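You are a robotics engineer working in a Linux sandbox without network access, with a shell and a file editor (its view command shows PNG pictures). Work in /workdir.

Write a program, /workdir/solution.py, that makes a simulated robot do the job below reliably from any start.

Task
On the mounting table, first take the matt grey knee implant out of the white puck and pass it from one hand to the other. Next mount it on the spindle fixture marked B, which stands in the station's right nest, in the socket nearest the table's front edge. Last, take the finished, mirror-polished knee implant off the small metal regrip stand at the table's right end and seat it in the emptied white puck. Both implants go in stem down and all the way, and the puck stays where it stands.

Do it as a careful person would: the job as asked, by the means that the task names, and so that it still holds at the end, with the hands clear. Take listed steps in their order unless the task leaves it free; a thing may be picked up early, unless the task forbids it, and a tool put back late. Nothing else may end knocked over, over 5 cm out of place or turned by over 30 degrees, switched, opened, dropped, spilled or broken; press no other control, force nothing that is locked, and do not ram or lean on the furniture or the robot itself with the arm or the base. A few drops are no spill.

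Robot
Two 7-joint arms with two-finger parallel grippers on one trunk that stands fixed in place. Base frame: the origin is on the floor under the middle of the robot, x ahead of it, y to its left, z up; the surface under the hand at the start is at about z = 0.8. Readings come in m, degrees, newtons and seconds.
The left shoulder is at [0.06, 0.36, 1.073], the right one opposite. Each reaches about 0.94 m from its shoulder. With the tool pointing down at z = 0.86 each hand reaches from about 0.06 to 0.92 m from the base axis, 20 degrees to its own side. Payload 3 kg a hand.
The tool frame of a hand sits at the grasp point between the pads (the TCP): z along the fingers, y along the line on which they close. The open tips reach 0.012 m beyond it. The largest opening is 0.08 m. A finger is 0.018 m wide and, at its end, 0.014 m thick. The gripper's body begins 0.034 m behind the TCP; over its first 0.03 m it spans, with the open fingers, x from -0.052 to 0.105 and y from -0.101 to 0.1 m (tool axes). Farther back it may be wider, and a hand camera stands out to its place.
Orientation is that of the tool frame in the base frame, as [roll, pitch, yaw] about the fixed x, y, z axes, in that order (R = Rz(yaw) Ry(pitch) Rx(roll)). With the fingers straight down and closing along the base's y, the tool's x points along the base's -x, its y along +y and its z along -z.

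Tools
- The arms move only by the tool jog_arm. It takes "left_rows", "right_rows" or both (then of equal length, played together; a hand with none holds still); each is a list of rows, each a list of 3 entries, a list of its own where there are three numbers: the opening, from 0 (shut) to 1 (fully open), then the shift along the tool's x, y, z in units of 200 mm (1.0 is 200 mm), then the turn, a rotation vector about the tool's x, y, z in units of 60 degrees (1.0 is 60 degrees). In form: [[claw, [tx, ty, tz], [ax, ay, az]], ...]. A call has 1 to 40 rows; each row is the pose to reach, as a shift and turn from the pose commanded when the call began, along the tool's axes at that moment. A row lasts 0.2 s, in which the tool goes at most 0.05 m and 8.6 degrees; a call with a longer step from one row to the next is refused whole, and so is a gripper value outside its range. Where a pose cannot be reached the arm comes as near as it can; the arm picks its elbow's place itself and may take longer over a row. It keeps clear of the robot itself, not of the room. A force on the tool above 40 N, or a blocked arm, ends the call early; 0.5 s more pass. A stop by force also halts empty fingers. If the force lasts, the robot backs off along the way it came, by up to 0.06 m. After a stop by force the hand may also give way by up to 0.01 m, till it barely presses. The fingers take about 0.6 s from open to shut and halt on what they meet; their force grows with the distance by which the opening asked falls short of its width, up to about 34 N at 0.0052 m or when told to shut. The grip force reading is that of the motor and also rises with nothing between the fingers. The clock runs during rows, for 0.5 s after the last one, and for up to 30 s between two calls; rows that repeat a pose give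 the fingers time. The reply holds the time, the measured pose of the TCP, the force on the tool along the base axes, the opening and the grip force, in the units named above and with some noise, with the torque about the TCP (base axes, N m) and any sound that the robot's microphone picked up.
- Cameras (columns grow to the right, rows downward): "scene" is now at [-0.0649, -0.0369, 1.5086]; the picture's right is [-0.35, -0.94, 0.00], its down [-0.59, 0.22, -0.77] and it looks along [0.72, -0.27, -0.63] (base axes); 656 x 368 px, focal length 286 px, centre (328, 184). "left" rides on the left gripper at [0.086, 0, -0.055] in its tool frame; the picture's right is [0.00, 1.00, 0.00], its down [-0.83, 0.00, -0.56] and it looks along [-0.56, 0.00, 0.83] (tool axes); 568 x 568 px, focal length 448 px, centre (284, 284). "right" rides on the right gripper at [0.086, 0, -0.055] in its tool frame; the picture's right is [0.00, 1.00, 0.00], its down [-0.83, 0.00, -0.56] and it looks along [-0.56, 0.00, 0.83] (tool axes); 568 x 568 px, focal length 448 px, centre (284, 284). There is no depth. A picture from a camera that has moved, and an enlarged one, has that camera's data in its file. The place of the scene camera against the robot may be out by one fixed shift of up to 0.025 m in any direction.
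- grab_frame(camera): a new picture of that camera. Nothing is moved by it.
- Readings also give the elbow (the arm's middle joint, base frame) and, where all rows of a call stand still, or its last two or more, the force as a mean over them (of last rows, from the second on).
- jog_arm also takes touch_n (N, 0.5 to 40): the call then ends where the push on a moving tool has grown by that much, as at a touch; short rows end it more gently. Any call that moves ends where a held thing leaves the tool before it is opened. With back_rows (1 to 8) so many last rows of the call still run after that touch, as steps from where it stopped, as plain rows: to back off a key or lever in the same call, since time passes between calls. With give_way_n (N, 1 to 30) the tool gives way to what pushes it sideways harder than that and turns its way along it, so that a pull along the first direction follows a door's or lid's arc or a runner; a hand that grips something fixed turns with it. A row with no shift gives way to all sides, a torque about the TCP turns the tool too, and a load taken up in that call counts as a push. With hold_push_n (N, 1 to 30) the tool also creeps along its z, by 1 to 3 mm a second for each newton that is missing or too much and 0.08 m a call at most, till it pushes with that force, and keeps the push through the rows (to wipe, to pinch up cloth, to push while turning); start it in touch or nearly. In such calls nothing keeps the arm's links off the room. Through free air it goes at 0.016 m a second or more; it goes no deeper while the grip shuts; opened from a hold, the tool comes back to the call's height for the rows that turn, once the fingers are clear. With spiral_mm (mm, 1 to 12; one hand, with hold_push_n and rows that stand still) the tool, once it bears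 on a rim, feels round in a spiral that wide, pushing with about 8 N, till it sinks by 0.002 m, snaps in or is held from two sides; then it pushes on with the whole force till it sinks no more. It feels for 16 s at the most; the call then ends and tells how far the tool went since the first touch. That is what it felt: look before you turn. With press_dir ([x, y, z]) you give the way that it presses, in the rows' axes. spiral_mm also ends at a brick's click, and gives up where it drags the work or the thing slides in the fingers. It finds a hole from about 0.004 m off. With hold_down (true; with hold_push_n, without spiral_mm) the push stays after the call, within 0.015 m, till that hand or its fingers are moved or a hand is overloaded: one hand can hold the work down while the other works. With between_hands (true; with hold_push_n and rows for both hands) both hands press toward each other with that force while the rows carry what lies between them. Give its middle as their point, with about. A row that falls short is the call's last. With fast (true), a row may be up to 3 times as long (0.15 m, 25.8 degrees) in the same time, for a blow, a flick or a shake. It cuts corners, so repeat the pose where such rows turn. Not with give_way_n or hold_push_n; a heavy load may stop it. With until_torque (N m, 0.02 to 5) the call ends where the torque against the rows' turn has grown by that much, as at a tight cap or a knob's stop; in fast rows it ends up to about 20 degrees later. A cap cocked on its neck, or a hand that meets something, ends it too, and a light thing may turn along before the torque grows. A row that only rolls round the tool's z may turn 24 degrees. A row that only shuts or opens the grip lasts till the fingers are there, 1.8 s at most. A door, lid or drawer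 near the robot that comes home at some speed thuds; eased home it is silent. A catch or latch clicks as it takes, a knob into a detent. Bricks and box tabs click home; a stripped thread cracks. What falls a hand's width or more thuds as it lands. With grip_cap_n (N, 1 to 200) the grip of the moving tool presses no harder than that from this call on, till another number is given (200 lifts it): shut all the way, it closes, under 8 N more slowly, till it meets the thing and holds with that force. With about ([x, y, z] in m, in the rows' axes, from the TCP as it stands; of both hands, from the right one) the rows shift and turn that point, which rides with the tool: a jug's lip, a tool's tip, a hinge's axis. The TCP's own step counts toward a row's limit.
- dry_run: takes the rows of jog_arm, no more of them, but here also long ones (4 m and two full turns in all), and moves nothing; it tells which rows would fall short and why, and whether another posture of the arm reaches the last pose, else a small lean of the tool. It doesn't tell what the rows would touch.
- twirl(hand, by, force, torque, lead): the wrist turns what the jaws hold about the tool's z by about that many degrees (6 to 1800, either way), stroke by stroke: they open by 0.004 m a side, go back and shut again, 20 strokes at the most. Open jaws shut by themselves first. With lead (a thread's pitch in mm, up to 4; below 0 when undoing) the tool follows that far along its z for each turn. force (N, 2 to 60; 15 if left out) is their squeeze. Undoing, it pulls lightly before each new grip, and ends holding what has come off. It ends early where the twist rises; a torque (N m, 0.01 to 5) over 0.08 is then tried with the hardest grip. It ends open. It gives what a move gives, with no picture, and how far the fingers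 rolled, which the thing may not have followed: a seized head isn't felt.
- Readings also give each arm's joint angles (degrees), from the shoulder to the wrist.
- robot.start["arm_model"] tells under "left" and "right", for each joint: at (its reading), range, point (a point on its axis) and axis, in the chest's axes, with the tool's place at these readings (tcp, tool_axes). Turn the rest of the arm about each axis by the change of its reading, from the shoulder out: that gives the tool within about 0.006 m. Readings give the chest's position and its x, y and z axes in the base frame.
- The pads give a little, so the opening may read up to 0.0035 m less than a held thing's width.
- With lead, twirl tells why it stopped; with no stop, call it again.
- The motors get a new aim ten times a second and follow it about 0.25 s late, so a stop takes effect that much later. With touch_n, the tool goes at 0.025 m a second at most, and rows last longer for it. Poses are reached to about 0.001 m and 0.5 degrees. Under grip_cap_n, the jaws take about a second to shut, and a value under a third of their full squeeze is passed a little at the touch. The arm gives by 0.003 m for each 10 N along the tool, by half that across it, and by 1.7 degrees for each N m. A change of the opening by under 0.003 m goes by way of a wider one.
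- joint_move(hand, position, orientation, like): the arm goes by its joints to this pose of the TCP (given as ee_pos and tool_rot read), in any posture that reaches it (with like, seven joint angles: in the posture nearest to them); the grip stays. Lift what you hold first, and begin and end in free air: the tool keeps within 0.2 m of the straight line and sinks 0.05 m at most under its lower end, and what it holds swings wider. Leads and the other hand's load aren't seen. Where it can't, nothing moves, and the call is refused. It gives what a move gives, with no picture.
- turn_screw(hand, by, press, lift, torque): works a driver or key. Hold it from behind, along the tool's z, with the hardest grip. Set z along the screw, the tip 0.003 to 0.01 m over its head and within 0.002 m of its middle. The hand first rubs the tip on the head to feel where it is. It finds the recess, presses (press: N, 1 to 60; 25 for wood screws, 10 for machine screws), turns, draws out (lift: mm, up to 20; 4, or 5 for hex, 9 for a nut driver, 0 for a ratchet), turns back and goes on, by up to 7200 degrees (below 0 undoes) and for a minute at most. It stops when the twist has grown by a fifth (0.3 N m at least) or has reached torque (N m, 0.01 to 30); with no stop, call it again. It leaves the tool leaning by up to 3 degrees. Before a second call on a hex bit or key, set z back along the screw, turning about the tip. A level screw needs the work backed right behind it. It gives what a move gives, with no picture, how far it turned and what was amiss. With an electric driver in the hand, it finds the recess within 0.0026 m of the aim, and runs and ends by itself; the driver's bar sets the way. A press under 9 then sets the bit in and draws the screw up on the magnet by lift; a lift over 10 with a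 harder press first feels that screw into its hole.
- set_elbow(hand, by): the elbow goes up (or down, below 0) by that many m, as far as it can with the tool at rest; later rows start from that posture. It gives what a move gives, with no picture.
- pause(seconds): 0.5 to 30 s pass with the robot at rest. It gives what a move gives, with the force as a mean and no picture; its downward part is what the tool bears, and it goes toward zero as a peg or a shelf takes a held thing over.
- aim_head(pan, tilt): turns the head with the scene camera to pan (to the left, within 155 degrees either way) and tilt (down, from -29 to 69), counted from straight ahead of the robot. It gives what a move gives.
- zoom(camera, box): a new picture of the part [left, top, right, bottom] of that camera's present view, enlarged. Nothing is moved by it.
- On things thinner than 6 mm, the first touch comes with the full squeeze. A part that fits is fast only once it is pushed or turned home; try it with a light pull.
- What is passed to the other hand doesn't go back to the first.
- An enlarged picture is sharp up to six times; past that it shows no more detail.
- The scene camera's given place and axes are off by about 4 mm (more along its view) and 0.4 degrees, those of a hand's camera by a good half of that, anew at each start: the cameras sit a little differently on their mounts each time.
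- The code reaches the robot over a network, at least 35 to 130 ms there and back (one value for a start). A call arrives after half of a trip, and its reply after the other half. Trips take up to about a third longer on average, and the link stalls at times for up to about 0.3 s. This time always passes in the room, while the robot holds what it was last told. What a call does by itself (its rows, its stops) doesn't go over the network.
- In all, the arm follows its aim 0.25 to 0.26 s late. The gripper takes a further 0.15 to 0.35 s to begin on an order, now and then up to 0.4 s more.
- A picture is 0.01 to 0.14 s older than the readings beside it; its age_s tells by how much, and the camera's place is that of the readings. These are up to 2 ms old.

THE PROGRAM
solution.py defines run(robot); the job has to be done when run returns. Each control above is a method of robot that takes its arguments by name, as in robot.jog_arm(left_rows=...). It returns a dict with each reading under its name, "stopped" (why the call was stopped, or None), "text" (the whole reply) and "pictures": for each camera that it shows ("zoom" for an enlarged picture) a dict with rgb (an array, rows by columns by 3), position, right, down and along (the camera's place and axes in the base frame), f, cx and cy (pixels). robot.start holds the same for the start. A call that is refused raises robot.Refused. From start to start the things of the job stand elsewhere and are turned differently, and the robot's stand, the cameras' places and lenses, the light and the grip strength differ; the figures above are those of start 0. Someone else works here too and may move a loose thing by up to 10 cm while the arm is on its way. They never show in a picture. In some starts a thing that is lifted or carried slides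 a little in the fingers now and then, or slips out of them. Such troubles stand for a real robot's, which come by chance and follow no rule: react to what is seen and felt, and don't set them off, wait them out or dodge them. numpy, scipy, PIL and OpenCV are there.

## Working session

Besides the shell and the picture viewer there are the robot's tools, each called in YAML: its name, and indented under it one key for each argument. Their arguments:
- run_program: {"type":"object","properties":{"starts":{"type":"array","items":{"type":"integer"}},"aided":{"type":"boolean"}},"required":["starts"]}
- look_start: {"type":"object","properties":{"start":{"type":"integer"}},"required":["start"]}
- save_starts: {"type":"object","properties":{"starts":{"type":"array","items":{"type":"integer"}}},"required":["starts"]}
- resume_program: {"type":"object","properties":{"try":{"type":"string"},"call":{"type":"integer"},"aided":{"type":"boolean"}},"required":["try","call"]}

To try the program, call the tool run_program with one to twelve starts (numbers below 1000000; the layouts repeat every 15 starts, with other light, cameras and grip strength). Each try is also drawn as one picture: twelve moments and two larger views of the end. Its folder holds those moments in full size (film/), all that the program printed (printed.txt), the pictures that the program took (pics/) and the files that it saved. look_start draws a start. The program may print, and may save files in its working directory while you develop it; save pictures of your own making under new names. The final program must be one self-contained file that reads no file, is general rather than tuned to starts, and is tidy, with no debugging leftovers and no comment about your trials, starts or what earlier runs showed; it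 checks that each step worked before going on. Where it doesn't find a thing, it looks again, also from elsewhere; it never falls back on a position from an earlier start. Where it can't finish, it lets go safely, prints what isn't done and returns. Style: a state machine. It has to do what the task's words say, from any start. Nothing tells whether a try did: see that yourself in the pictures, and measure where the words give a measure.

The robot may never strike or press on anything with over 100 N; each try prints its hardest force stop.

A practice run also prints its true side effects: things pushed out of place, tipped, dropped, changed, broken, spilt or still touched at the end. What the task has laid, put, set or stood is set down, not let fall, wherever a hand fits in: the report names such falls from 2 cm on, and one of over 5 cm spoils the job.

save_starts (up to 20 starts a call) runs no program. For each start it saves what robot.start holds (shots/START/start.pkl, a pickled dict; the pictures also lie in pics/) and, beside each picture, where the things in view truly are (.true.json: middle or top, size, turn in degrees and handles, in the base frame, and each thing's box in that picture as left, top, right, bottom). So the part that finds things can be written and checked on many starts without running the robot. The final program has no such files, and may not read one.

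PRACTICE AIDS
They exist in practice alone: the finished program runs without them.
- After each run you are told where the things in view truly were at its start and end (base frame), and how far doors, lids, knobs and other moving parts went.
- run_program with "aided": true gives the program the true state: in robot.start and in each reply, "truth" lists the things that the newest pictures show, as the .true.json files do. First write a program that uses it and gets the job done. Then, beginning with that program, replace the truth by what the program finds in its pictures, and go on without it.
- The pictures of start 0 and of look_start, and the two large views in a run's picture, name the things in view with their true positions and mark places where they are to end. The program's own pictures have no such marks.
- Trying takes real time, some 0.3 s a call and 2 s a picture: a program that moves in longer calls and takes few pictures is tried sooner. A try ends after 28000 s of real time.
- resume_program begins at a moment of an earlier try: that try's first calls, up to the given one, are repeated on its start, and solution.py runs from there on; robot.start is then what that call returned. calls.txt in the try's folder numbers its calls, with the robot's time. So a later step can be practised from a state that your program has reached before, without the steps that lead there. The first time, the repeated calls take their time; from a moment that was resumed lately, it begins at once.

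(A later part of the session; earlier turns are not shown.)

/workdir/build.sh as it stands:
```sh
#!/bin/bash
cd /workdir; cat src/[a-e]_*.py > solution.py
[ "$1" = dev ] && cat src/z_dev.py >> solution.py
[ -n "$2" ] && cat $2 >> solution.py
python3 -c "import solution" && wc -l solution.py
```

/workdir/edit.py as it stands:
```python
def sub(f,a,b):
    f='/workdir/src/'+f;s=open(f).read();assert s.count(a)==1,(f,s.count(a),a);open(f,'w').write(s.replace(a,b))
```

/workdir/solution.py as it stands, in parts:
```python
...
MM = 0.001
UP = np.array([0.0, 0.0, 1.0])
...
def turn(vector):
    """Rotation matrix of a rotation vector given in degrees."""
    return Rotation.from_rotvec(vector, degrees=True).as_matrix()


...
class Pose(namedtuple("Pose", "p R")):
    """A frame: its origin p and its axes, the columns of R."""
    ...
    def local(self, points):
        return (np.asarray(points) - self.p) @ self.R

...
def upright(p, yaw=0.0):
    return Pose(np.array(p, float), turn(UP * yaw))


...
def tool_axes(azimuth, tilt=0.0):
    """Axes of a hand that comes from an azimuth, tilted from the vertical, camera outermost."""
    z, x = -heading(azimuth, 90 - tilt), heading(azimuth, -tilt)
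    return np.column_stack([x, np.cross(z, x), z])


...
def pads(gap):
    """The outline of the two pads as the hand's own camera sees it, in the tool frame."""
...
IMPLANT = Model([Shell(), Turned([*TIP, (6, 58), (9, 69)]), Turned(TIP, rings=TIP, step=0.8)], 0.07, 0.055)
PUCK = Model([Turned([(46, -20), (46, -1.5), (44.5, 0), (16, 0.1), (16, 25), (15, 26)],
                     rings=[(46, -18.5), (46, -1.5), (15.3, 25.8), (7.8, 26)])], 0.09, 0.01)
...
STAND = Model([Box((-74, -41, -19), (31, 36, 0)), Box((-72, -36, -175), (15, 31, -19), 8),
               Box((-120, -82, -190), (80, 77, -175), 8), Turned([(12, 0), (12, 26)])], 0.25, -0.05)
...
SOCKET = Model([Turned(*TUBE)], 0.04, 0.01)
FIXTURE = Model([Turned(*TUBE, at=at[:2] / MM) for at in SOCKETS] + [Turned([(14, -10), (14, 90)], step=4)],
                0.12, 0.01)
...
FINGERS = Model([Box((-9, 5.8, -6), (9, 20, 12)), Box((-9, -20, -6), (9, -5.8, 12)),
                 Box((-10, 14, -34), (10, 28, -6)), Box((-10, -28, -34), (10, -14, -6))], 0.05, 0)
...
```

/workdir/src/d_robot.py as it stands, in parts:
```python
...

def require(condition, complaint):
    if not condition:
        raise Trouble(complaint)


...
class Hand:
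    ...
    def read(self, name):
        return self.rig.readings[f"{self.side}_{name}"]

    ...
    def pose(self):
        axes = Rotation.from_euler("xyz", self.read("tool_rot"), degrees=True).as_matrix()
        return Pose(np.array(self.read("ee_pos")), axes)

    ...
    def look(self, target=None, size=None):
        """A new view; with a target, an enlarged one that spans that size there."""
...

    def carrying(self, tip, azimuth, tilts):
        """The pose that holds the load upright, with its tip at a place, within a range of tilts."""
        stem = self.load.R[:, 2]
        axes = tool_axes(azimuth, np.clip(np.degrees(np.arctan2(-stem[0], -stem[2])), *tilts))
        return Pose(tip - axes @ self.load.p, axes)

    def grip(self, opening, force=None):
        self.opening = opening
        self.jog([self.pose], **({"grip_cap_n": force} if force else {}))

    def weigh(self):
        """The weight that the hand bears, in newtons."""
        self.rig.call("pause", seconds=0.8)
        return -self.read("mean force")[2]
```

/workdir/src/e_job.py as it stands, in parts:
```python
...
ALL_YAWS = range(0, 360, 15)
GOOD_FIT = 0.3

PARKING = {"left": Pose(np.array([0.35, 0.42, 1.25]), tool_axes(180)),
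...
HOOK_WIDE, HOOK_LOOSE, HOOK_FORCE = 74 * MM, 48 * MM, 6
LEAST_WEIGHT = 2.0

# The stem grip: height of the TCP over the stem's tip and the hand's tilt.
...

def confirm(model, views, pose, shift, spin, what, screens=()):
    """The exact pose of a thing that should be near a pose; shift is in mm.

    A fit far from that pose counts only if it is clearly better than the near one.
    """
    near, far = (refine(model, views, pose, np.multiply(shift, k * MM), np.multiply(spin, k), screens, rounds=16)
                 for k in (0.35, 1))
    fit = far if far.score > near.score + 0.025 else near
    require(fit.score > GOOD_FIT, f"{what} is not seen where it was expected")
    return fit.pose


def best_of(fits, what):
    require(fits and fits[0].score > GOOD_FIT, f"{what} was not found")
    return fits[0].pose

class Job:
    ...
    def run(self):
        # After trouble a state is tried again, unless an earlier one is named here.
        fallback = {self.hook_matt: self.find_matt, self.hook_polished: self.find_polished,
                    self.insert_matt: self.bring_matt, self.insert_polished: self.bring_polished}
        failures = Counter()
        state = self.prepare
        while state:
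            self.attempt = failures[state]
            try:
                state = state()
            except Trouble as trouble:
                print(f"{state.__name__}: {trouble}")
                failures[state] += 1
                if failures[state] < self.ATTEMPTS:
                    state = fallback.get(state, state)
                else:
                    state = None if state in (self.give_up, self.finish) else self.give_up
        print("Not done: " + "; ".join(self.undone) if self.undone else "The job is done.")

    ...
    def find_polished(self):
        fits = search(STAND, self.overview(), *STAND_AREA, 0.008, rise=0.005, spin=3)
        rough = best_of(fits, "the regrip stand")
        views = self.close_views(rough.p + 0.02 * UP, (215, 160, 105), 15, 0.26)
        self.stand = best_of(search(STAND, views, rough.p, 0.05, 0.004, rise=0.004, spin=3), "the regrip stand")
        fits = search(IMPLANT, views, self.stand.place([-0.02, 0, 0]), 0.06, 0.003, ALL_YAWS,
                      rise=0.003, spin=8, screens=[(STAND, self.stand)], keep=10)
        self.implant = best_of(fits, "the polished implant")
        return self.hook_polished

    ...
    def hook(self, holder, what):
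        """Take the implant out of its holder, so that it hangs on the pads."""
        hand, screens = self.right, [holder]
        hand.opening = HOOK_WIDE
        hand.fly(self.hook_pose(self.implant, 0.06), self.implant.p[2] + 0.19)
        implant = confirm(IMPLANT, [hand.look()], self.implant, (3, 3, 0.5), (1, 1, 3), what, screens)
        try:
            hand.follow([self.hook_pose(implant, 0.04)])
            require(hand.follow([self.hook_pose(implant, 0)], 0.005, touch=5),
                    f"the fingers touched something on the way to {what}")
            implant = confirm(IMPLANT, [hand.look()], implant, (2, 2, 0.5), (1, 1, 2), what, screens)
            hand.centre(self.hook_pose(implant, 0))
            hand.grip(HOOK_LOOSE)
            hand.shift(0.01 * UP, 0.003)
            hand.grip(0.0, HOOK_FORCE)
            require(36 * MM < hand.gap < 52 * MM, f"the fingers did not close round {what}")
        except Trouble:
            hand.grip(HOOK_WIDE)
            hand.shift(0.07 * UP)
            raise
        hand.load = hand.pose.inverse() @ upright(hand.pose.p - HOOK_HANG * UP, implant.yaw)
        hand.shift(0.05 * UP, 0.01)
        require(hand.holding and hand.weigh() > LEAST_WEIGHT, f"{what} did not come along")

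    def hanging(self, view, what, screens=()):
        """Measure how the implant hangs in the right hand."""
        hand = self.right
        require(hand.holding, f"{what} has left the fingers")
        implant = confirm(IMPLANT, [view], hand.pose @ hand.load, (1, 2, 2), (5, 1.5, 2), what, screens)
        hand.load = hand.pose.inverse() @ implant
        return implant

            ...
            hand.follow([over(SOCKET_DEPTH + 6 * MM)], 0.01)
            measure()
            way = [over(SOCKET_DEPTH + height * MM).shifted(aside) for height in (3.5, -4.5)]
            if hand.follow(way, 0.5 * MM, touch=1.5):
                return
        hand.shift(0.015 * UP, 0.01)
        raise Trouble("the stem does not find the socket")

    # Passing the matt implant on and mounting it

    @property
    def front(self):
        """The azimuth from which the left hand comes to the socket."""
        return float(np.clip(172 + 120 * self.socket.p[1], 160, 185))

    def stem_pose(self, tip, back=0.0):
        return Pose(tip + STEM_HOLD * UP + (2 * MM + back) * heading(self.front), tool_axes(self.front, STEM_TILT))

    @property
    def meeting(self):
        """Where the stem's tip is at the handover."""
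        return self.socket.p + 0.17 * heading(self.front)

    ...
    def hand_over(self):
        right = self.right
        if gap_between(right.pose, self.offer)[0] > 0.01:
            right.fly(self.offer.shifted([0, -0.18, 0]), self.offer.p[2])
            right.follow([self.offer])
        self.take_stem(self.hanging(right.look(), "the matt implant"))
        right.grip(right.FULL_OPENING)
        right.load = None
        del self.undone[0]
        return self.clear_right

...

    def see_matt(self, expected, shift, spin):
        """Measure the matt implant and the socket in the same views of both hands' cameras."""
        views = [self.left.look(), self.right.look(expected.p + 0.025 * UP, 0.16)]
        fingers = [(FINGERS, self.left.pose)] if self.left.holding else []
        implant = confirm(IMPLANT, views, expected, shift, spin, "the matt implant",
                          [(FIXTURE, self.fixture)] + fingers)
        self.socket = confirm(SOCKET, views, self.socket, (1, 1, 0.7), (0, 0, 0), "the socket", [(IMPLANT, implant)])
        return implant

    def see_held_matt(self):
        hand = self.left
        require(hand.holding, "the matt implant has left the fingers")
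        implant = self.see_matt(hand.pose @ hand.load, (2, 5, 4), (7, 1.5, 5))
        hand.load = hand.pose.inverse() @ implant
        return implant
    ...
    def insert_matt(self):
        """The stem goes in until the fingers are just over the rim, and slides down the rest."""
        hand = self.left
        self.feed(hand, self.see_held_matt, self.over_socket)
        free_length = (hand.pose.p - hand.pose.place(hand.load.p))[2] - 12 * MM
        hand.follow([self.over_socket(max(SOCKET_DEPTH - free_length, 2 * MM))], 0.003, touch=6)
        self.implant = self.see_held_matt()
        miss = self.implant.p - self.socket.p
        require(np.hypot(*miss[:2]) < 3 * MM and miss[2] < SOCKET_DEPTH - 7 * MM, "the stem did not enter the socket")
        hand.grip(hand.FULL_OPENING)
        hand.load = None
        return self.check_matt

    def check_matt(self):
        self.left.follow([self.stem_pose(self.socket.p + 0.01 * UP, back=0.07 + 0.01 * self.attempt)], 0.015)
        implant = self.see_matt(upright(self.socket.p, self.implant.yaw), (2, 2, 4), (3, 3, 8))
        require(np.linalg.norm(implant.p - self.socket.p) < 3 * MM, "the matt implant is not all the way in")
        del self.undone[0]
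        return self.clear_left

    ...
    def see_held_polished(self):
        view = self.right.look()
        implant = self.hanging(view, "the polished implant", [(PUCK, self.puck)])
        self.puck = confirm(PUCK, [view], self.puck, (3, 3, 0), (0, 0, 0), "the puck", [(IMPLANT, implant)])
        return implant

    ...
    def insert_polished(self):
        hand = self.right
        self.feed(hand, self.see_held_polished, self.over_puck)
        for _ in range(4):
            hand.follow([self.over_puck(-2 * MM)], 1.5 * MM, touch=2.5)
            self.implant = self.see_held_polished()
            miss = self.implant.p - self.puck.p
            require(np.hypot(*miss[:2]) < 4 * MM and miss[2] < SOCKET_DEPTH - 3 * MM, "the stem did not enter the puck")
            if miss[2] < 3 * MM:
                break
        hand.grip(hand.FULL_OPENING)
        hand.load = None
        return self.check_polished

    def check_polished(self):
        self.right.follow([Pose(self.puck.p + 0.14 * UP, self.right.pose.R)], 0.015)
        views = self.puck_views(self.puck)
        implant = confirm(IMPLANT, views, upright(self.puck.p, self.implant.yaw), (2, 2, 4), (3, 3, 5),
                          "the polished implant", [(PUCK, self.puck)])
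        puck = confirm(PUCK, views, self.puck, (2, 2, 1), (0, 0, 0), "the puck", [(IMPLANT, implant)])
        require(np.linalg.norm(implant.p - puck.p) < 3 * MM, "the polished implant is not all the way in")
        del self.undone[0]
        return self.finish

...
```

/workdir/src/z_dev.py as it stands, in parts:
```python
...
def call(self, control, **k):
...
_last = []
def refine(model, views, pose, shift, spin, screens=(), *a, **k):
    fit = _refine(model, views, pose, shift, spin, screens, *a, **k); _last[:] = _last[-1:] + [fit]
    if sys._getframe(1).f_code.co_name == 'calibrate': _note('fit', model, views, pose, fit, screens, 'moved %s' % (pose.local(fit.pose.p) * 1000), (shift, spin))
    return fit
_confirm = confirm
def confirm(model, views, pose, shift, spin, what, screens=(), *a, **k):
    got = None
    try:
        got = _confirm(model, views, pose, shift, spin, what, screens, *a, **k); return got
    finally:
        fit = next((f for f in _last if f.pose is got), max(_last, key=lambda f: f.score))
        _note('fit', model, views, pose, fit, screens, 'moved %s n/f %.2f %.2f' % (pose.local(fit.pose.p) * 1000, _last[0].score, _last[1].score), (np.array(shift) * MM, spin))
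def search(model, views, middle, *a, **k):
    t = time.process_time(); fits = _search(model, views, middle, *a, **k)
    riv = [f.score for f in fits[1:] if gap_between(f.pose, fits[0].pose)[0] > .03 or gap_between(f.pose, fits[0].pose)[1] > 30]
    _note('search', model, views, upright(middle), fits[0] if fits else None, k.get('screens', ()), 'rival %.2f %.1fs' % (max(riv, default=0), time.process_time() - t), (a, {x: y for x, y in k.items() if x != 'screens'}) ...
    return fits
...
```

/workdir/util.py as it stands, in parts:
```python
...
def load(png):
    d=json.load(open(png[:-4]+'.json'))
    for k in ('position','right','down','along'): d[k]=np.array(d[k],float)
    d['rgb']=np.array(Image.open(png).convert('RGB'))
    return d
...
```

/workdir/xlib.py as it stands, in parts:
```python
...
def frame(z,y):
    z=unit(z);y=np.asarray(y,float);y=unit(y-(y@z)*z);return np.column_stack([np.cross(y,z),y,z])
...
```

```bash
cd /workdir && python3 - <<'E'
exec(open('/workdir/edit.py').read())
sub('d_robot.py','''def require(condition, complaint):''','''class Lost(Trouble):
    """A hand no longer holds its load."""


def require(condition, complaint):''')
sub('d_robot.py','''    @property
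    def holding(self):
        return self.load is not None and self.gap > 5 * MM

''','')
sub('d_robot.py','''    def carrying(self, tip, azimuth, tilts):
        """The pose that holds the load upright, with its tip at a place, within a range of tilts."""
        stem = self.load.R[:, 2]
        axes = tool_axes(azimuth, np.clip(np.degrees(np.arctan2(-stem[0], -stem[2])), *tilts))
        return Pose(tip - axes @ self.load.p, axes)

''','''    # Holding; the load is the held implant's pose in the tool frame.

''')
sub('d_robot.py','''    def weigh(self):
        """The weight that the hand bears, in newtons."""
        self.rig.call("pause", seconds=0.8)
        return -self.read("mean force")[2]''','''    def release(self):
        self.grip(self.FULL_OPENING)
        self.load = None

    @property
    def holding(self):
        return self.load is not None and self.gap > 5 * MM

    def held_poses(self, what):
        """Where the load should be, and where it would be had it swung between the pads."""
        if not self.holding:
            self.release()
            raise Lost(f"{what} has left the fingers")
        return [self.pose @ Pose(np.zeros(3), turn([0, angle, 0])) @ self.load for angle in (0, -14, 14, -28, 28)]

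    def carrying(self, tip, azimuth, tilts):
        """The pose that holds the load upright, with its tip at a place, within a range of tilts."""
        stem = self.load.R[:, 2]
        axes = tool_axes(azimuth, np.clip(np.degrees(np.arctan2(-stem[0], -stem[2])), *tilts))
        return Pose(tip - axes @ self.load.p, axes)''')
f='e_job.py'
sub(f,'LEAST_WEIGHT = 2.0\n','')
sub(f,'''def confirm(model, views, pose, shift, spin, what, screens=()):
    """The exact pose of a thing that should be near a pose; shift is in mm.

    A fit far from that pose counts only if it is clearly better than the near one.
    """
    near, far = (refine(model, views, pose, np.multiply(shift, k * MM), np.multiply(spin, k), screens, rounds=16)
                 for k in (0.35, 1))
    fit = far if far.score > near.score + 0.025 else near
    require(fit.score > GOOD_FIT, f"{what} is not seen where it was expected")
    return fit.pose


def best_of(fits, what):
    require(fits and fits[0].score > GOOD_FIT, f"{what} was not found")
''','''def confirm(model, views, guesses, shift, spin, what, screens=(), least=GOOD_FIT):
    """The exact pose of a thing that should be near one of some poses; shift is in mm.

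    A fit far from the first guess counts only if it is clearly better than the near one.
    """
    near, *others = (refine(model, views, guess, np.multiply(shift, k * MM), np.multiply(spin, k), screens, rounds=16)
                     for guess, k in [(guesses[0], 0.35)] + [(guess, 1) for guess in guesses])
    far = max(others, key=lambda fit: fit.score)
    fit = far if far.score > near.score + 0.025 else near
    require(fit.score > least, f"{what} is not seen where it was expected")
    return fit.pose


def best_of(fits, what, least=GOOD_FIT):
    require(fits and fits[0].score > least, f"{what} was not found")
''')
sub(f,'GOOD_FIT = 0.3\n','\n# The least share of a model\'s outline that has to show: for faint things, in general, and close up.\nFAINT_FIT, GOOD_FIT, CLOSE_FIT = 0.24, 0.3, 0.38\n')
sub(f,'''        # After trouble a state is tried again, unless an earlier one is named here.
        fallback = {self.hook_matt: self.find_matt, self.hook_polished: self.find_polished,
                    self.insert_matt: self.bring_matt, self.insert_polished: self.bring_polished}
''','''        # After trouble a state is tried again, unless another one is named here.
        after = {Trouble: {self.hook_matt: self.find_matt, self.hook_polished: self.find_polished,
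                           self.insert_matt: self.bring_matt, self.insert_polished: self.bring_polished},
                 Lost: {self.hand_over: self.find_matt, self.bring_polished: self.find_polished,
                        self.bring_matt: self.give_up, self.insert_matt: self.check_matt,
                        self.insert_polished: self.check_polished}}
''')
sub(f,'state = fallback.get(state, state)','state = after[type(trouble)].get(state, state)')
sub(f,'''        self.stand = best_of(search(STAND, views, rough.p, 0.05, 0.004, rise=0.004, spin=3), "the regrip stand")
''','''        fits = search(STAND, views, rough.p, 0.05, 0.004, rise=0.004, spin=3)
        self.stand = best_of(fits, "the regrip stand", FAINT_FIT)
''')
sub(f,'[hand.look()], self.implant, (3, 3, 0.5), (1, 1, 3), what, screens)','[hand.look()], [self.implant], (3, 3, 0.5), (1, 1, 3), what, screens, CLOSE_FIT)')
sub(f,'[hand.look()], implant, (2, 2, 0.5), (1, 1, 2), what, screens)','[hand.look()], [implant], (2, 2, 0.5), (1, 1, 2), what, screens, CLOSE_FIT)')
sub(f,'''        require(hand.holding and hand.weigh() > LEAST_WEIGHT, f"{what} did not come along")
''','''        self.hanging(hand.look(), what, screens)
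''') if 0 else sub(f,'''        require(hand.holding and hand.weigh() > LEAST_WEIGHT, f"{what} did not come along")
''','')
sub(f,'''        require(hand.holding, f"{what} has left the fingers")
        implant = confirm(IMPLANT, [view], hand.pose @ hand.load, (1, 2, 2), (5, 1.5, 2), what, screens)
''','''        implant = confirm(IMPLANT, [view], hand.held_poses(what), (1, 2, 2), (5, 1.5, 2), what, screens)
''')
sub(f,'''        right.grip(right.FULL_OPENING)
        right.load = None
        del''','''        right.release()
        del''')
sub(f,'''    def see_matt(self, expected, shift, spin):
        """Measure the matt implant and the socket in the same views of both hands' cameras."""
        views = [self.left.look(), self.right.look(expected.p + 0.025 * UP, 0.16)]
        fingers = [(FINGERS, self.left.pose)] if self.left.holding else []
        implant = confirm(IMPLANT, views, expected, shift, spin, "the matt implant",
                          [(FIXTURE, self.fixture)] + fingers)
        self.socket = confirm(SOCKET, views, self.socket, (1, 1, 0.7), (0, 0, 0), "the socket", [(IMPLANT, implant)])
        return implant

    def see_held_matt(self):
        hand = self.left
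        require(hand.holding, "the matt implant has left the fingers")
        implant = self.see_matt(hand.pose @ hand.load, (2, 5, 4), (7, 1.5, 5))
''','''    def see_matt(self, guesses, shift, spin):
        """Measure the matt implant and the socket in the same views of both hands' cameras."""
        views = [self.left.look(), self.right.look(guesses[0].p + 0.025 * UP, 0.16)]
        fingers = [(FINGERS, self.left.pose)] if self.left.holding else []
        implant = confirm(IMPLANT, views, guesses, shift, spin, "the matt implant",
                          [(FIXTURE, self.fixture)] + fingers)
        self.socket = confirm(SOCKET, views, [self.socket], (1, 1, 0.7), (0, 0, 0), "the socket",
                              [(IMPLANT, implant)] + fingers, FAINT_FIT)
        return implant

    def see_held_matt(self):
        hand = self.left
        implant = self.implant = self.see_matt(hand.held_poses("the matt implant"), (2, 4, 4), (6, 1.5, 5))
''')
sub(f,'''        self.implant = self.see_held_matt()
        miss = self.implant.p - self.socket.p
''','''        miss = self.see_held_matt().p - self.socket.p
''')
sub(f,'''        hand.grip(hand.FULL_OPENING)
        hand.load = None
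        return self.check_matt''','''        hand.release()
        return self.check_matt''')
sub(f,'self.see_matt(upright(self.socket.p, self.implant.yaw), (2, 2, 4), (3, 3, 8))','self.see_matt(self.seated(self.socket), (2, 2, 4), (3, 3, 6))')
sub(f,'''    # Passing the matt implant on and mounting it
''','''    def seated(self, holder):
        """Poses that the implant may have taken in a holder after it was let go."""
        return [upright(holder.p, self.implant.yaw + by) for by in (0, -15, 15)]

    # Passing the matt implant on and mounting it
''')
sub(f,'''        implant = self.hanging(view, "the polished implant", [(PUCK, self.puck)])
        self.puck = confirm(PUCK, [view], self.puck, (3, 3, 0), (0, 0, 0), "the puck", [(IMPLANT, implant)])
''','''        implant = self.implant = self.hanging(view, "the polished implant", [(PUCK, self.puck)])
        self.puck = confirm(PUCK, [view], [self.puck], (3, 3, 0), (0, 0, 0), "the puck", [(IMPLANT, implant)])
''')
sub(f,'''            self.implant = self.see_held_polished()
            miss = self.implant.p - self.puck.p
''','''            miss = self.see_held_polished().p - self.puck.p
''')
sub(f,'''        hand.grip(hand.FULL_OPENING)
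        hand.load = None
        return self.check_polished''','''        hand.release()
        return self.check_polished''')
sub(f,'''views, upright(self.puck.p, self.implant.yaw), (2, 2, 4), (3, 3, 5),
                          "the polished implant", [(PUCK, self.puck)])
        puck = confirm(PUCK, views, self.puck,''','''views, self.seated(self.puck), (2, 2, 4), (3, 3, 6),
                          "the polished implant", [(PUCK, self.puck)])
        puck = confirm(PUCK, views, [self.puck],''')
sub(f,'''            right.grip(right.FULL_OPENING)
            self.stow''','''            right.release()
            self.stow''')
sub(f,'''        hand.grip(hand.FULL_OPENING)
        hand.load = None


def run''','''        hand.release()


def run''')
sub('z_dev.py','_last[:] = _last[-1:] + [fit]','_last.append(fit)')
sub('z_dev.py','''def confirm(model, views, pose, shift, spin, what, screens=(), *a, **k):
    got = None
    try:
        got = _confirm(model, views, pose, shift''','''def confirm(model, views, guesses, shift, spin, what, screens=(), *a, **k):
    got = None; pose = guesses[0]; _last.clear()
    try:
        got = _confirm(model, views, guesses, shift''')
sub('z_dev.py',"""'moved %s n/f %.2f %.2f' % (pose.local(fit.pose.p) * 1000, _last[0].score, _last[1].score)""","""'moved %s n/f %s' % (pose.local(fit.pose.p) * 1000, ' '.join('%.2f' % f.score for f in _last))""")
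E
./build.sh dev; awk 'length>120' solution.py | head -5 | cut -c1-60
```

```text
1087 solution.py
        _log('   %d t%.0f %s %s' % (_S['n'], r['clock'], con
    keys = {'IMPLANT': ['matt knee implant', 'polished knee 
            'FIXTURE': ['spindle fixture'], 'STATION': ['spi
    _log(kind, name, [v.id for v in views], 'none' if not fi
    _REC.append(dict(kind=kind, model=name, views=[(v.id, v.
```

run_program:
  starts: [10,11,12,13,14]
  aided: true

```text
start 10: the program ran to its end; ended at 210 s after 91 calls; force stops 0; side effects: none; picture: runs/028_start10/film.png
truly, at the start (base frame, m): matt knee implant middle [0.593, -0.25, 0.859], turned -90.0 degrees; fixture B socket 1 top [0.795, 0.04, 1.03], turned -110.0 degrees; polished knee implant middle [0.645, -0.6, 1.029], turned -30.0 degrees; white puck socket top [0.593, -0.25, 0.82], turned -90.0 degrees; spindle fixture middle [0.85, 0.04, 1.19], turned -90.0 degrees; right turning nest middle [0.85, 0.04, 0.959], turned to -0.0 degrees (shut 0.0, open 360.0)
truly, at the end (base frame, m): matt knee implant middle [0.793, 0.04, 1.069], turned -91.0 degrees; fixture B socket 1 top [0.795, 0.04, 1.03], turned -110.0 degrees; polished knee implant middle [0.592, -0.25, 0.859], turned 30.0 degrees; white puck socket top [0.593, -0.25, 0.82], turned -90.0 degrees; right turning nest middle [0.85, 0.04, 0.959], turned to 0.0 degrees (shut 0.0, open 360.0); catch tray middle [0.758, 0.03, 0.807], turned -90.0 degrees; spindle fixture middle [0.85, 0.04, 1.19], turned -90.0 degrees; left turning nest middle [0.85, 0.36, 0.959], turned to 0.0 degrees (shut 0.0, open 360.0); catch tray middle [0.758, 0.35, 0.807], turned -90.0 degrees; spindle fixture middle [0.85, 0.36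, 1.19], turned -90.0 degrees; middle table drawer middle [0.57, 0.307, 0.665], slid to 0.0 (shut 0.0, open 0.38); carrier puck middle [0.593, -0.25, 0.823], turned -90.0 degrees
truly, parts that move: right turning nest turns from 0 (shut) to 360 (open) degrees: -0 at the start, -0 to -0 on the way, 0 at the end; left turning nest turns from 0 (shut) to 360 (open) degrees: 0 at the start, 0 to 0 on the way, 0 at the end; middle table drawer slides from 0 (shut) to 380 (open) mm: 0 at the start, 0 to 0 on the way, 0 at the end; right table drawer slides from 0 (shut) to 380 (open) mm: 0 at the start, 0 to 0 on the way, 0 at the end
The job is done.

start 11: the program ran to its end; ended at 210 s after 90 calls; force stops 0; side effects: none; picture: runs/028_start11/film.png
truly, at the start (base frame, m): matt knee implant middle [0.454, -0.3, 0.859], turned -90.0 degrees; fixture B socket 1 top [0.795, -0.01, 1.03], turned -110.0 degrees; polished knee implant middle [0.645, -0.65, 1.029], turned -30.0 degrees; white puck socket top [0.454, -0.3, 0.82], turned -90.0 degrees
truly, at the end (base frame, m): matt knee implant middle [0.795, -0.01, 1.069], turned -101.0 degrees; fixture B socket 1 top [0.795, -0.01, 1.03], turned -110.0 degrees; polished knee implant middle [0.455, -0.302, 0.859], turned 30.0 degrees; white puck socket top [0.454, -0.3, 0.82], turned -90.0 degrees; catch tray middle [0.619, -0.02, 0.807], turned -90.0 degrees; right turning nest middle [0.85, -0.01, 0.959], turned to 0.0 degrees (shut 0.0, open 360.0); spindle fixture middle [0.85, -0.01, 1.19], turned -90.0 degrees; left turning nest middle [0.85, 0.31, 0.959], turned to 0.0 degrees (shut 0.0, open 360.0); spindle fixture middle [0.85, 0.31, 1.19], turned -90.0 degrees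; middle table drawer middle [0.57, 0.257, 0.665], slid to 0.0 (shut 0.0, open 0.38)
truly, parts that move: right turning nest turns from 0 (shut) to 360 (open) degrees: -0 at the start, -0 to -0 on the way, 0 at the end; left turning nest turns from 0 (shut) to 360 (open) degrees: 0 at the start, 0 to 0 on the way, 0 at the end; middle table drawer slides from 0 (shut) to 380 (open) mm: 0 at the start, 0 to 0 on the way, 0 at the end; right table drawer slides from 0 (shut) to 380 (open) mm: 0 at the start, 0 to 0 on the way, 0 at the end
The job is done.

start 12: the program ran to its end; ended at 205 s after 90 calls; force stops 0; side effects: none; picture: runs/028_start12/film.png
truly, at the start (base frame, m): matt knee implant middle [0.422, -0.3, 0.859], turned -90.0 degrees; fixture B socket 1 top [0.745, -0.01, 1.03], turned -110.0 degrees; polished knee implant middle [0.595, -0.65, 1.029], turned -30.0 degrees; spindle fixture middle [0.8, -0.01, 1.19], turned -90.0 degrees
truly, at the end (base frame, m): matt knee implant middle [0.745, -0.01, 1.069], turned -106.0 degrees; fixture B socket 1 top [0.745, -0.01, 1.03], turned -110.0 degrees; polished knee implant middle [0.422, -0.3, 0.859], turned 30.0 degrees; white puck socket top [0.422, -0.3, 0.82], turned -90.0 degrees; catch tray middle [0.587, -0.02, 0.807], turned -90.0 degrees; right turning nest middle [0.8, -0.01, 0.959], turned to 0.0 degrees (shut 0.0, open 360.0); spindle fixture middle [0.8, -0.01, 1.19], turned -90.0 degrees; left turning nest middle [0.8, 0.31, 0.959], turned to 0.0 degrees (shut 0.0, open 360.0); spindle fixture middle [0.8, 0.31, 1.19], turned -90.0 degrees; middle table drawer middle [0.52, 0.257, 0.665], slid to 0.0 (shut 0.0, open 0.38)
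truly, parts that move: right turning nest turns from 0 (shut) to 360 (open) degrees: -0 at the start, -0 to -0 on the way, 0 at the end; left turning nest turns from 0 (shut) to 360 (open) degrees: 0 at the start, 0 to 0 on the way, 0 at the end; middle table drawer slides from 0 (shut) to 380 (open) mm: 0 at the start, 0 to 0 on the way, 0 at the end; right table drawer slides from 0 (shut) to 380 (open) mm: 0 at the start, 0 to 0 on the way, 0 at the end
The job is done.

start 13: the program ran to its end; ended at 230 s after 102 calls; force stops 0; side effects: none; picture: runs/028_start13/film.png
truly, at the start (base frame, m): matt knee implant middle [0.56, -0.3, 0.859], turned -90.0 degrees; fixture B socket 1 top [0.845, -0.01, 1.03], turned -110.0 degrees; polished knee implant middle [0.695, -0.65, 1.029], turned -30.0 degrees; white puck socket top [0.56, -0.3, 0.82], turned -90.0 degrees; spindle fixture middle [0.9, -0.01, 1.19], turned -90.0 degrees
truly, at the end (base frame, m): matt knee implant middle [0.843, -0.01, 1.069], turned -102.0 degrees; fixture B socket 1 top [0.845, -0.01, 1.03], turned -110.0 degrees; polished knee implant middle [0.559, -0.301, 0.859], turned 30.0 degrees; white puck socket top [0.559, -0.3, 0.82], turned -90.0 degrees; catch tray middle [0.725, -0.02, 0.807], turned -90.0 degrees; right turning nest middle [0.9, -0.01, 0.959], turned to 0.0 degrees (shut 0.0, open 360.0); spindle fixture middle [0.9, -0.01, 1.19], turned -90.0 degrees; catch tray middle [0.725, 0.3, 0.807], turned -90.0 degrees; left turning nest middle [0.9, 0.31, 0.959], turned to 0.0 degrees (shut 0.0, open 360.0); spindle fixture middle [0.9, 0.31, 1.19], turned -90.0 degrees; middle table drawer middle [0.62, 0.257, 0.665], slid to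 0.0 (shut 0.0, open 0.38)
truly, parts that move: right turning nest turns from 0 (shut) to 360 (open) degrees: -0 at the start, -0 to -0 on the way, 0 at the end; left turning nest turns from 0 (shut) to 360 (open) degrees: 0 at the start, 0 to 0 on the way, 0 at the end; middle table drawer slides from 0 (shut) to 380 (open) mm: 0 at the start, 0 to 0 on the way, 0 at the end; right table drawer slides from 0 (shut) to 380 (open) mm: 0 at the start, 0 to 0 on the way, 0 at the end
The job is done.

start 14: the program ran to its end; ended at 262 s after 115 calls; force stops 0; side effects: none; picture: runs/028_start14/film.png
truly, at the start (base frame, m): matt knee implant middle [0.454, -0.3, 0.859], turned -90.0 degrees; fixture B socket 1 top [0.745, -0.01, 1.03], turned -110.0 degrees; polished knee implant middle [0.595, -0.65, 1.029], turned -30.0 degrees; white puck socket top [0.454, -0.3, 0.82], turned -90.0 degrees; spindle fixture middle [0.8, -0.01, 1.19], turned -90.0 degrees
truly, at the end (base frame, m): matt knee implant middle [0.743, -0.01, 1.069], turned -103.0 degrees; fixture B socket 1 top [0.745, -0.01, 1.03], turned -110.0 degrees; polished knee implant middle [0.453, -0.3, 0.859], turned 31.0 degrees; white puck socket top [0.454, -0.3, 0.82], turned -90.0 degrees; catch tray middle [0.619, -0.02, 0.807], turned -90.0 degrees; right turning nest middle [0.8, -0.01, 0.959], turned to -0.0 degrees (shut 0.0, open 360.0); spindle fixture middle [0.8, -0.01, 1.19], turned -90.0 degrees; catch tray middle [0.619, 0.3, 0.807], turned -90.0 degrees; left turning nest middle [0.8, 0.31, 0.959], turned to 0.0 degrees (shut 0.0, open 360.0); spindle fixture middle [0.8, 0.31, 1.19], turned -90.0 degrees; middle table drawer middle [0.52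, 0.257, 0.665], slid to 0.0 (shut 0.0, open 0.38)
truly, parts that move: right turning nest turns from 0 (shut) to 360 (open) degrees: -0 at the start, -0 to -0 on the way, -0 at the end; left turning nest turns from 0 (shut) to 360 (open) degrees: 0 at the start, 0 to 0 on the way, 0 at the end; middle table drawer slides from 0 (shut) to 380 (open) mm: 0 at the start, 0 to 0 on the way, 0 at the end; right table drawer slides from 0 (shut) to 380 (open) mm: 0 at the start, 0 to 0 on the way, 0 at the end
The job is done.
```

```bash
cd /workdir && ls && cat build.sh && wc -l src/*.py && cat src/a_head.py src/b_models.py
```

```text
bench.py
build.sh
chain.py
edit.py
fitlib.py
k2.py
kin.py
kin_test.py
log.txt
mont.py
pics
reach.py
resume.py
runs
shots
show.py
solution.py
src
start0
summ.py
t1.py
t10.py
t11.py
t12.py
t13.py
t2.py
t3.py
t4.py
t5.py
t6.py
t7.py
t8.py
t9.py
tmp
util.py
vt.py
x1.py
x2.py
x3.py
x4.py
x5.py
x6.py
xcommon.py
xlib.py
#!/bin/bash
cd /workdir; cat src/[a-e]_*.py > solution.py
[ "$1" = dev ] && cat src/z_dev.py >> solution.py
[ -n "$2" ] && cat $2 >> solution.py
python3 -c "import solution" && wc -l solution.py
   88 src/a_head.py
  213 src/b_models.py
  130 src/c_vision.py
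  179 src/d_robot.py
  406 src/e_job.py
   71 src/z_dev.py
 1087 total
"""Mount the matt knee implant on fixture B and seat the polished one in the white puck.

The right hand hooks its pads under an implant's top plate, so that the implant hangs on
them. The left hand takes the matt implant over by its stem and mounts it from the front.
Things are found by laying the outlines of simple 3-D models over the pictures' edges.
Lengths are in metres and angles in degrees, in the base frame unless stated otherwise.
"""
from collections import Counter, namedtuple
from itertools import combinations, product

import cv2
import numpy as np
from scipy.spatial.transform import Rotation

MM = 0.001
UP = np.array([0.0, 0.0, 1.0])


# ------------------------------------------------------------------ geometry

def unit(v):
    v = np.asarray(v, float)
    return v / (np.linalg.norm(v, axis=-1, keepdims=True) + 1e-12)


def turn(vector):
    """Rotation matrix of a rotation vector given in degrees."""
    return Rotation.from_rotvec(vector, degrees=True).as_matrix()


def turn_of(matrix):
    """Rotation vector, in degrees, of a rotation matrix."""
    return Rotation.from_matrix(matrix).as_rotvec(degrees=True)


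def heading(azimuth, elevation=0.0):
    a, e = np.radians([azimuth, elevation])
    return np.array([np.cos(a) * np.cos(e), np.sin(a) * np.cos(e), np.sin(e)])


def azimuth_of(v):
    return float(np.degrees(np.arctan2(v[1], v[0])))


def wrap(angle):
    return (angle + 180.0) % 360.0 - 180.0


class Pose(namedtuple("Pose", "p R")):
    """A frame: its origin p and its axes, the columns of R."""

    def __matmul__(self, other):
        return Pose(self.p + self.R @ other.p, self.R @ other.R)

    def inverse(self):
        return Pose(-self.R.T @ self.p, self.R.T)

    def place(self, points):
        return np.asarray(points) @ self.R.T + self.p

    def local(self, points):
        return (np.asarray(points) - self.p) @ self.R

    def shifted(self, by):
        return Pose(self.p + by, self.R)

    @property
    def yaw(self):
        return azimuth_of(self.R[:, 0])

    @property
    def lean(self):
        return float(np.degrees(np.arccos(np.clip(self.R[2, 2], -1, 1))))


def upright(p, yaw=0.0):
    return Pose(np.array(p, float), turn(UP * yaw))


def gap_between(a, b):
    """Distance and angle between two poses."""
    return np.linalg.norm(a.p - b.p), np.linalg.norm(turn_of(a.R.T @ b.R))


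def tool_axes(azimuth, tilt=0.0):
    """Axes of a hand that comes from an azimuth, tilted from the vertical, camera outermost."""
    z, x = -heading(azimuth, 90 - tilt), heading(azimuth, -tilt)
    return np.column_stack([x, np.cross(z, x), z])


# ------------------------------------------------------------------ models
# A part gives its edges as seen from an eye (points and directions), and tells which
# points lie inside it, so that hidden edges can be left out.

class Turned:
    """An upright turned part: (radius, height) pairs in mm, from the bottom up."""

    def __init__(self, profile, rings=(), at=(0, 0), step=2.0):
        self.r, self.z = np.array(profile, float).T * MM
        self.at = np.array([*at, 0]) * MM
        self.sides = np.arange(self.z[0] + step * MM / 2, self.z[-1], step * MM)
        points, along = [np.zeros((0, 3))], [np.zeros((0, 3))]
        for r, z in rings:
            a = np.linspace(0, 2 * np.pi, max(16, int(2 * np.pi * r / step)), endpoint=False)
            points.append(np.column_stack([r * np.cos(a), r * np.sin(a), z + 0 * a]) * MM)
            along.append(np.column_stack([-np.sin(a), np.cos(a), 0 * a]))
        self.rings = np.vstack(points), np.vstack(along)

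    def edges(self, eye):
        eye = eye - self.at
        z = self.sides
        r = np.interp(z, self.z, self.r)
        slope = (np.interp(z + 1e-5, self.z, self.r) - r) / 1e-5
        cosine = (r + slope * (eye[2] - z)) / np.hypot(eye[0], eye[1])
        seen = np.abs(cosine) < 0.95
        points, along = [self.rings[0]], [self.rings[1]]
        for side in (-1, 1):
            a = np.arctan2(eye[1], eye[0]) + side * np.arccos(cosine[seen])
            out = np.column_stack([np.cos(a), np.sin(a), 0 * a])
            points.append(out * r[seen, None] + UP * z[seen, None])
            along.append(out * slope[seen, None] + UP)
        return np.vstack(points) + self.at, np.vstack(along)

    def holds(self, p):
        p = p - self.at
        limit = np.interp(p[..., 2], self.z, self.r, left=0, right=0)
        return np.hypot(p[..., 0], p[..., 1]) < limit - 0.2 * MM


class Wire:
    """Edges that are always in view: a line through corners given in mm."""

    def __init__(self, corners, step=1.0):
        corners = np.array(corners, float)
        points, along = [], []
        for a, b in zip(corners, corners[1:]):
            count = max(1, round(np.linalg.norm(b - a) / step))
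            points += [a + (b - a) * (i + 0.5) / count for i in range(count)]
            along += [b - a] * count
        self.line = np.array(points) * MM, np.array(along)

    def edges(self, eye):
        return self.line

    def holds(self, p):
        return np.zeros(p.shape[:-1], bool)


class Box:
    """A box between two corners given in mm."""

    def __init__(self, low, high, step=5.0):
        self.low, self.high = np.array([low, high]) * MM
        corners = list(product(*zip(low, high)))
        lines = [Wire(pair, step).line for pair in combinations(corners, 2) if np.sum(np.equal(*pair)) == 2]
        self.lines = tuple(map(np.vstack, zip(*lines)))

    def edges(self, eye):
        return self.lines

    def holds(self, p):
        return np.all((p > self.low + 0.2 * MM) & (p < self.high - 0.2 * MM), -1)


class Shell:
    """The implant's C-shaped shell: two mirrored bands swept round a level axis.

    The origin is the stem's tip, z runs up the stem and y points to the notch. Each row
    gives, at an angle from the top, the band's inner and outer radius and the x of its
    inner and outer side. The crown is how far the outside falls short, against x. In mm.
    """

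    AXIS = 48.7 * MM
    ROWS = np.array([
        [-121.6, 23.9, 26.6, -6.0, 15.4],
        [-117.2, 23.4, 28.4, -6.0, 19.6],
        [-110.5, 23.1, 28.4, -6.0, 24.8],
        [-100.0, 21.6, 28.7, -6.0, 28.3],
        [-85.0, 21.4, 28.7, -6.0, 30.2],
        [-68.0, 22.6, 28.7, -6.0, 30.2],
        [-57.0, 20.8, 28.8, -6.0, 30.2],
        [-45.0, 20.5, 28.8, -6.0, 30.2],
        [-34.0, 20.8, 28.8, -6.0, 30.2],
        [-24.0, 21.6, 28.9, -6.0, 30.2],
        [-12.0, 20.1, 29.0, -6.0, 30.2],
        [0.0, 19.8, 29.1, -6.0, 30.2],
        [13.0, 20.3, 28.9, -5.3, 30.2],
        [17.0, 20.9, 28.7, 3.9, 30.2],
        [24.0, 21.7, 28.5, 7.2, 30.1],
        [34.0, 20.6, 28.5, 8.4, 30.1],
        [45.0, 20.2, 28.4, 8.4, 30.1],
        [57.0, 20.6, 28.4, 8.4, 30.0],
        [68.0, 22.3, 28.4, 8.4, 29.9],
        [84.0, 21.2, 28.4, 8.6, 29.9],
        [94.6, 21.5, 28.0, 9.5, 28.7],
        [104.4, 22.4, 26.4, 13.2, 24.7],
    ])
    CROWN = np.array([[0, 3, 7, 11, 16, 22, 30], [1.6, 1.5, 0.95, 0.5, 0, -0.2, 0.5]]) * MM
    SQUARENESS = 11.5, 3.2

    def __init__(self):
        knots = self.ROWS[:, 0]
        angle = np.interp(np.arange(3 * len(knots) - 2) / 3, np.arange(len(knots)), knots)[:, None]
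        inner, outer, left, right = self.band(angle)
        over, under = np.cos(np.linspace(0, np.pi, 37)), np.linspace(-1, 1, 13)[1:-1]
        x = (left + right + (right - left) * np.r_[over, under]) / 2
        rise = np.r_[(1 - np.abs(over) ** self.SQUARENESS[0]) ** (1 / self.SQUARENESS[1]), 0 * under]
        r, a = inner + (outer - np.interp(np.abs(x), *self.CROWN) - inner) * rise, np.radians(angle)
        grid = np.stack([x, r * np.sin(a), self.AXIS + r * np.cos(a)], -1)
        normal = np.cross(np.gradient(grid, axis=0), np.roll(grid, -1, 1) - np.roll(grid, 1, 1))
        self.grids = [(grid * m, unit(normal) * m) for m in ([1, 1, 1], [-1, 1, 1])]

    def band(self, angle):
        return [np.interp(angle, self.ROWS[:, 0], column) * MM for column in self.ROWS.T[1:]]

    def edges(self, eye):
        points, along = [], []
        for grid, normal in self.grids:
            facing = np.sum(normal * unit(eye - grid), -1)
            for axis in (0, 1):
                next_grid, next_normal, next_facing = (np.roll(v, -1, axis) for v in (grid, normal, facing))
                rim = facing * next_facing < 0
                rim[-1] &= axis == 1
                share = (facing[rim] / (facing[rim] - next_facing[rim]))[:, None]
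                p = grid[rim] + share * (next_grid[rim] - grid[rim])
                points.append(p)
                along.append(np.cross(normal[rim] + share * (next_normal[rim] - normal[rim]), eye - p))
            for end in (grid[0], grid[-1]):
                points.append(end)
                along.append(np.roll(end, -1, 0) - np.roll(end, 1, 0))
        points, along = np.vstack(points), np.vstack(along)
        spread = np.unique(np.floor(points / (2 * MM)) @ [1, 1e2, 1e4], return_index=True)[1]
        return points[spread], along[spread]

    def holds(self, p):
        x, y, z = np.abs(p[..., 0]), p[..., 1], p[..., 2] - self.AXIS
        angle = np.degrees(np.arctan2(y, z))
        inner, outer, left, right = self.band(angle)
        across = np.abs(2 * x - left - right) / (right - left)
        rise = (np.hypot(y, z) - inner) / (outer - np.interp(x, *self.CROWN) - inner)
        within = (angle > self.ROWS[0, 0]) & (angle < self.ROWS[-1, 0]) & (rise > 0.04)
        return within & (across ** self.SQUARENESS[0] + np.abs(rise) ** self.SQUARENESS[1] < 0.93)


class Model:
    """Parts that make up a thing; depth is how far one of them can lie behind another."""

    def __init__(self, parts, depth, middle):
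        self.parts = parts
        self.steps = np.geomspace(1 * MM, depth, 30)[:, None]
        self.middle = UP * middle

    def holds(self, p):
        return np.any([part.holds(p) for part in self.parts], axis=0)

    def edges(self, pose, eye, screens=()):
        """Edges seen from the eye, in the model's frame. Screens: (model, pose) that may hide them."""
        eye = pose.local(eye)
        points, along = map(np.vstack, zip(*(part.edges(eye) for part in self.parts)))
        sight = unit(eye - points)[:, None]
        hidden = self.holds(points[:, None] + sight * self.steps).any(1)
        for model, place in screens:
            line = points[:, None] + sight * np.arange(1, 60)[:, None] * 2.5 * MM
            hidden |= model.holds(place.local(pose.place(line))).any(1)
        return points[~hidden], unit(along[~hidden])


def pads(gap):
    """The outline of the two pads as the hand's own camera sees it, in the tool frame."""
    outline = np.array([
        (8.75, 8.1, -5.3), (8.75, 9.2, -5.2), (8.75, 9.2, 8.85), (8.0, 9.3, 10.4), (7.2, 0, 11.05),
        (5.4, 0, 12.15), (2.2, 0, 12.4), (1.7, 0, 10.4), (-2.6, 0, 12.5), (-7.0, 0, 11.55),
        (-8.75, 0, 6.05), (-5.5, 0, 1.7), (-8.75, 0, 1.35), (-8.75, 0, -4.95), (-8.75, 8.2, -5.2),
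        (8.75, 8.1, -5.3)]) + [0, gap / MM / 2, 0]
    return Model([Wire(outline), Wire(outline * [1, -1, 1])], 0.01, 0)


# The origin of an implant is its stem's tip, that of a holder the floor of its socket.
SOCKET_DEPTH = 26 * MM
TIP = (4.5, 0), (6, 1.5)
IMPLANT = Model([Shell(), Turned([*TIP, (6, 58), (9, 69)]), Turned(TIP, rings=TIP, step=0.8)], 0.07, 0.055)
PUCK = Model([Turned([(46, -20), (46, -1.5), (44.5, 0), (16, 0.1), (16, 25), (15, 26)],
                     rings=[(46, -18.5), (46, -1.5), (15.3, 25.8), (7.8, 26)])], 0.09, 0.01)
FULL_PUCK = Model(PUCK.parts + IMPLANT.parts, 0.09, 0.03)
STAND = Model([Box((-74, -41, -19), (31, 36, 0)), Box((-72, -36, -175), (15, 31, -19), 8),
               Box((-120, -82, -190), (80, 77, -175), 8), Turned([(12, 0), (12, 26)])], 0.25, -0.05)

# A fixture's origin is on its spindle, level with the floors of its three sockets.
SOCKETS = np.array([55 * MM * heading(a) for a in (180, 60, -60)])
TUBE = [(12, -30), (12, -2), (12.5, -1.9), (12.5, 24.8), (11.5, 25.8)], [(12.5, -2), (12, 25.6), (7.4, 25.8)]
SOCKET = Model([Turned(*TUBE)], 0.04, 0.01)
FIXTURE = Model([Turned(*TUBE, at=at[:2] / MM) for at in SOCKETS] + [Turned([(14, -10), (14, 90)], step=4)],
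                0.12, 0.01)

# The station has two nests with a spindle each; its origin is that of the right one's fixture.
STATION = Model([Turned([(81, -115), (81, -31), (14, -30.9), (14, 150), (41, 150.1), (41, 255)],
                        rings=[(81, -31), (41, 150)], at=(0, y), step=8) for y in (0, 320)], 0.2, 0.05)

# The fingers round a stem, in the tool frame; they only serve to hide what is behind them.
FINGERS = Model([Box((-9, 5.8, -6), (9, 20, 12)), Box((-9, -20, -6), (9, -5.8, 12)),
                 Box((-10, 14, -34), (10, 28, -6)), Box((-10, -28, -34), (10, -14, -6))], 0.05, 0)
```

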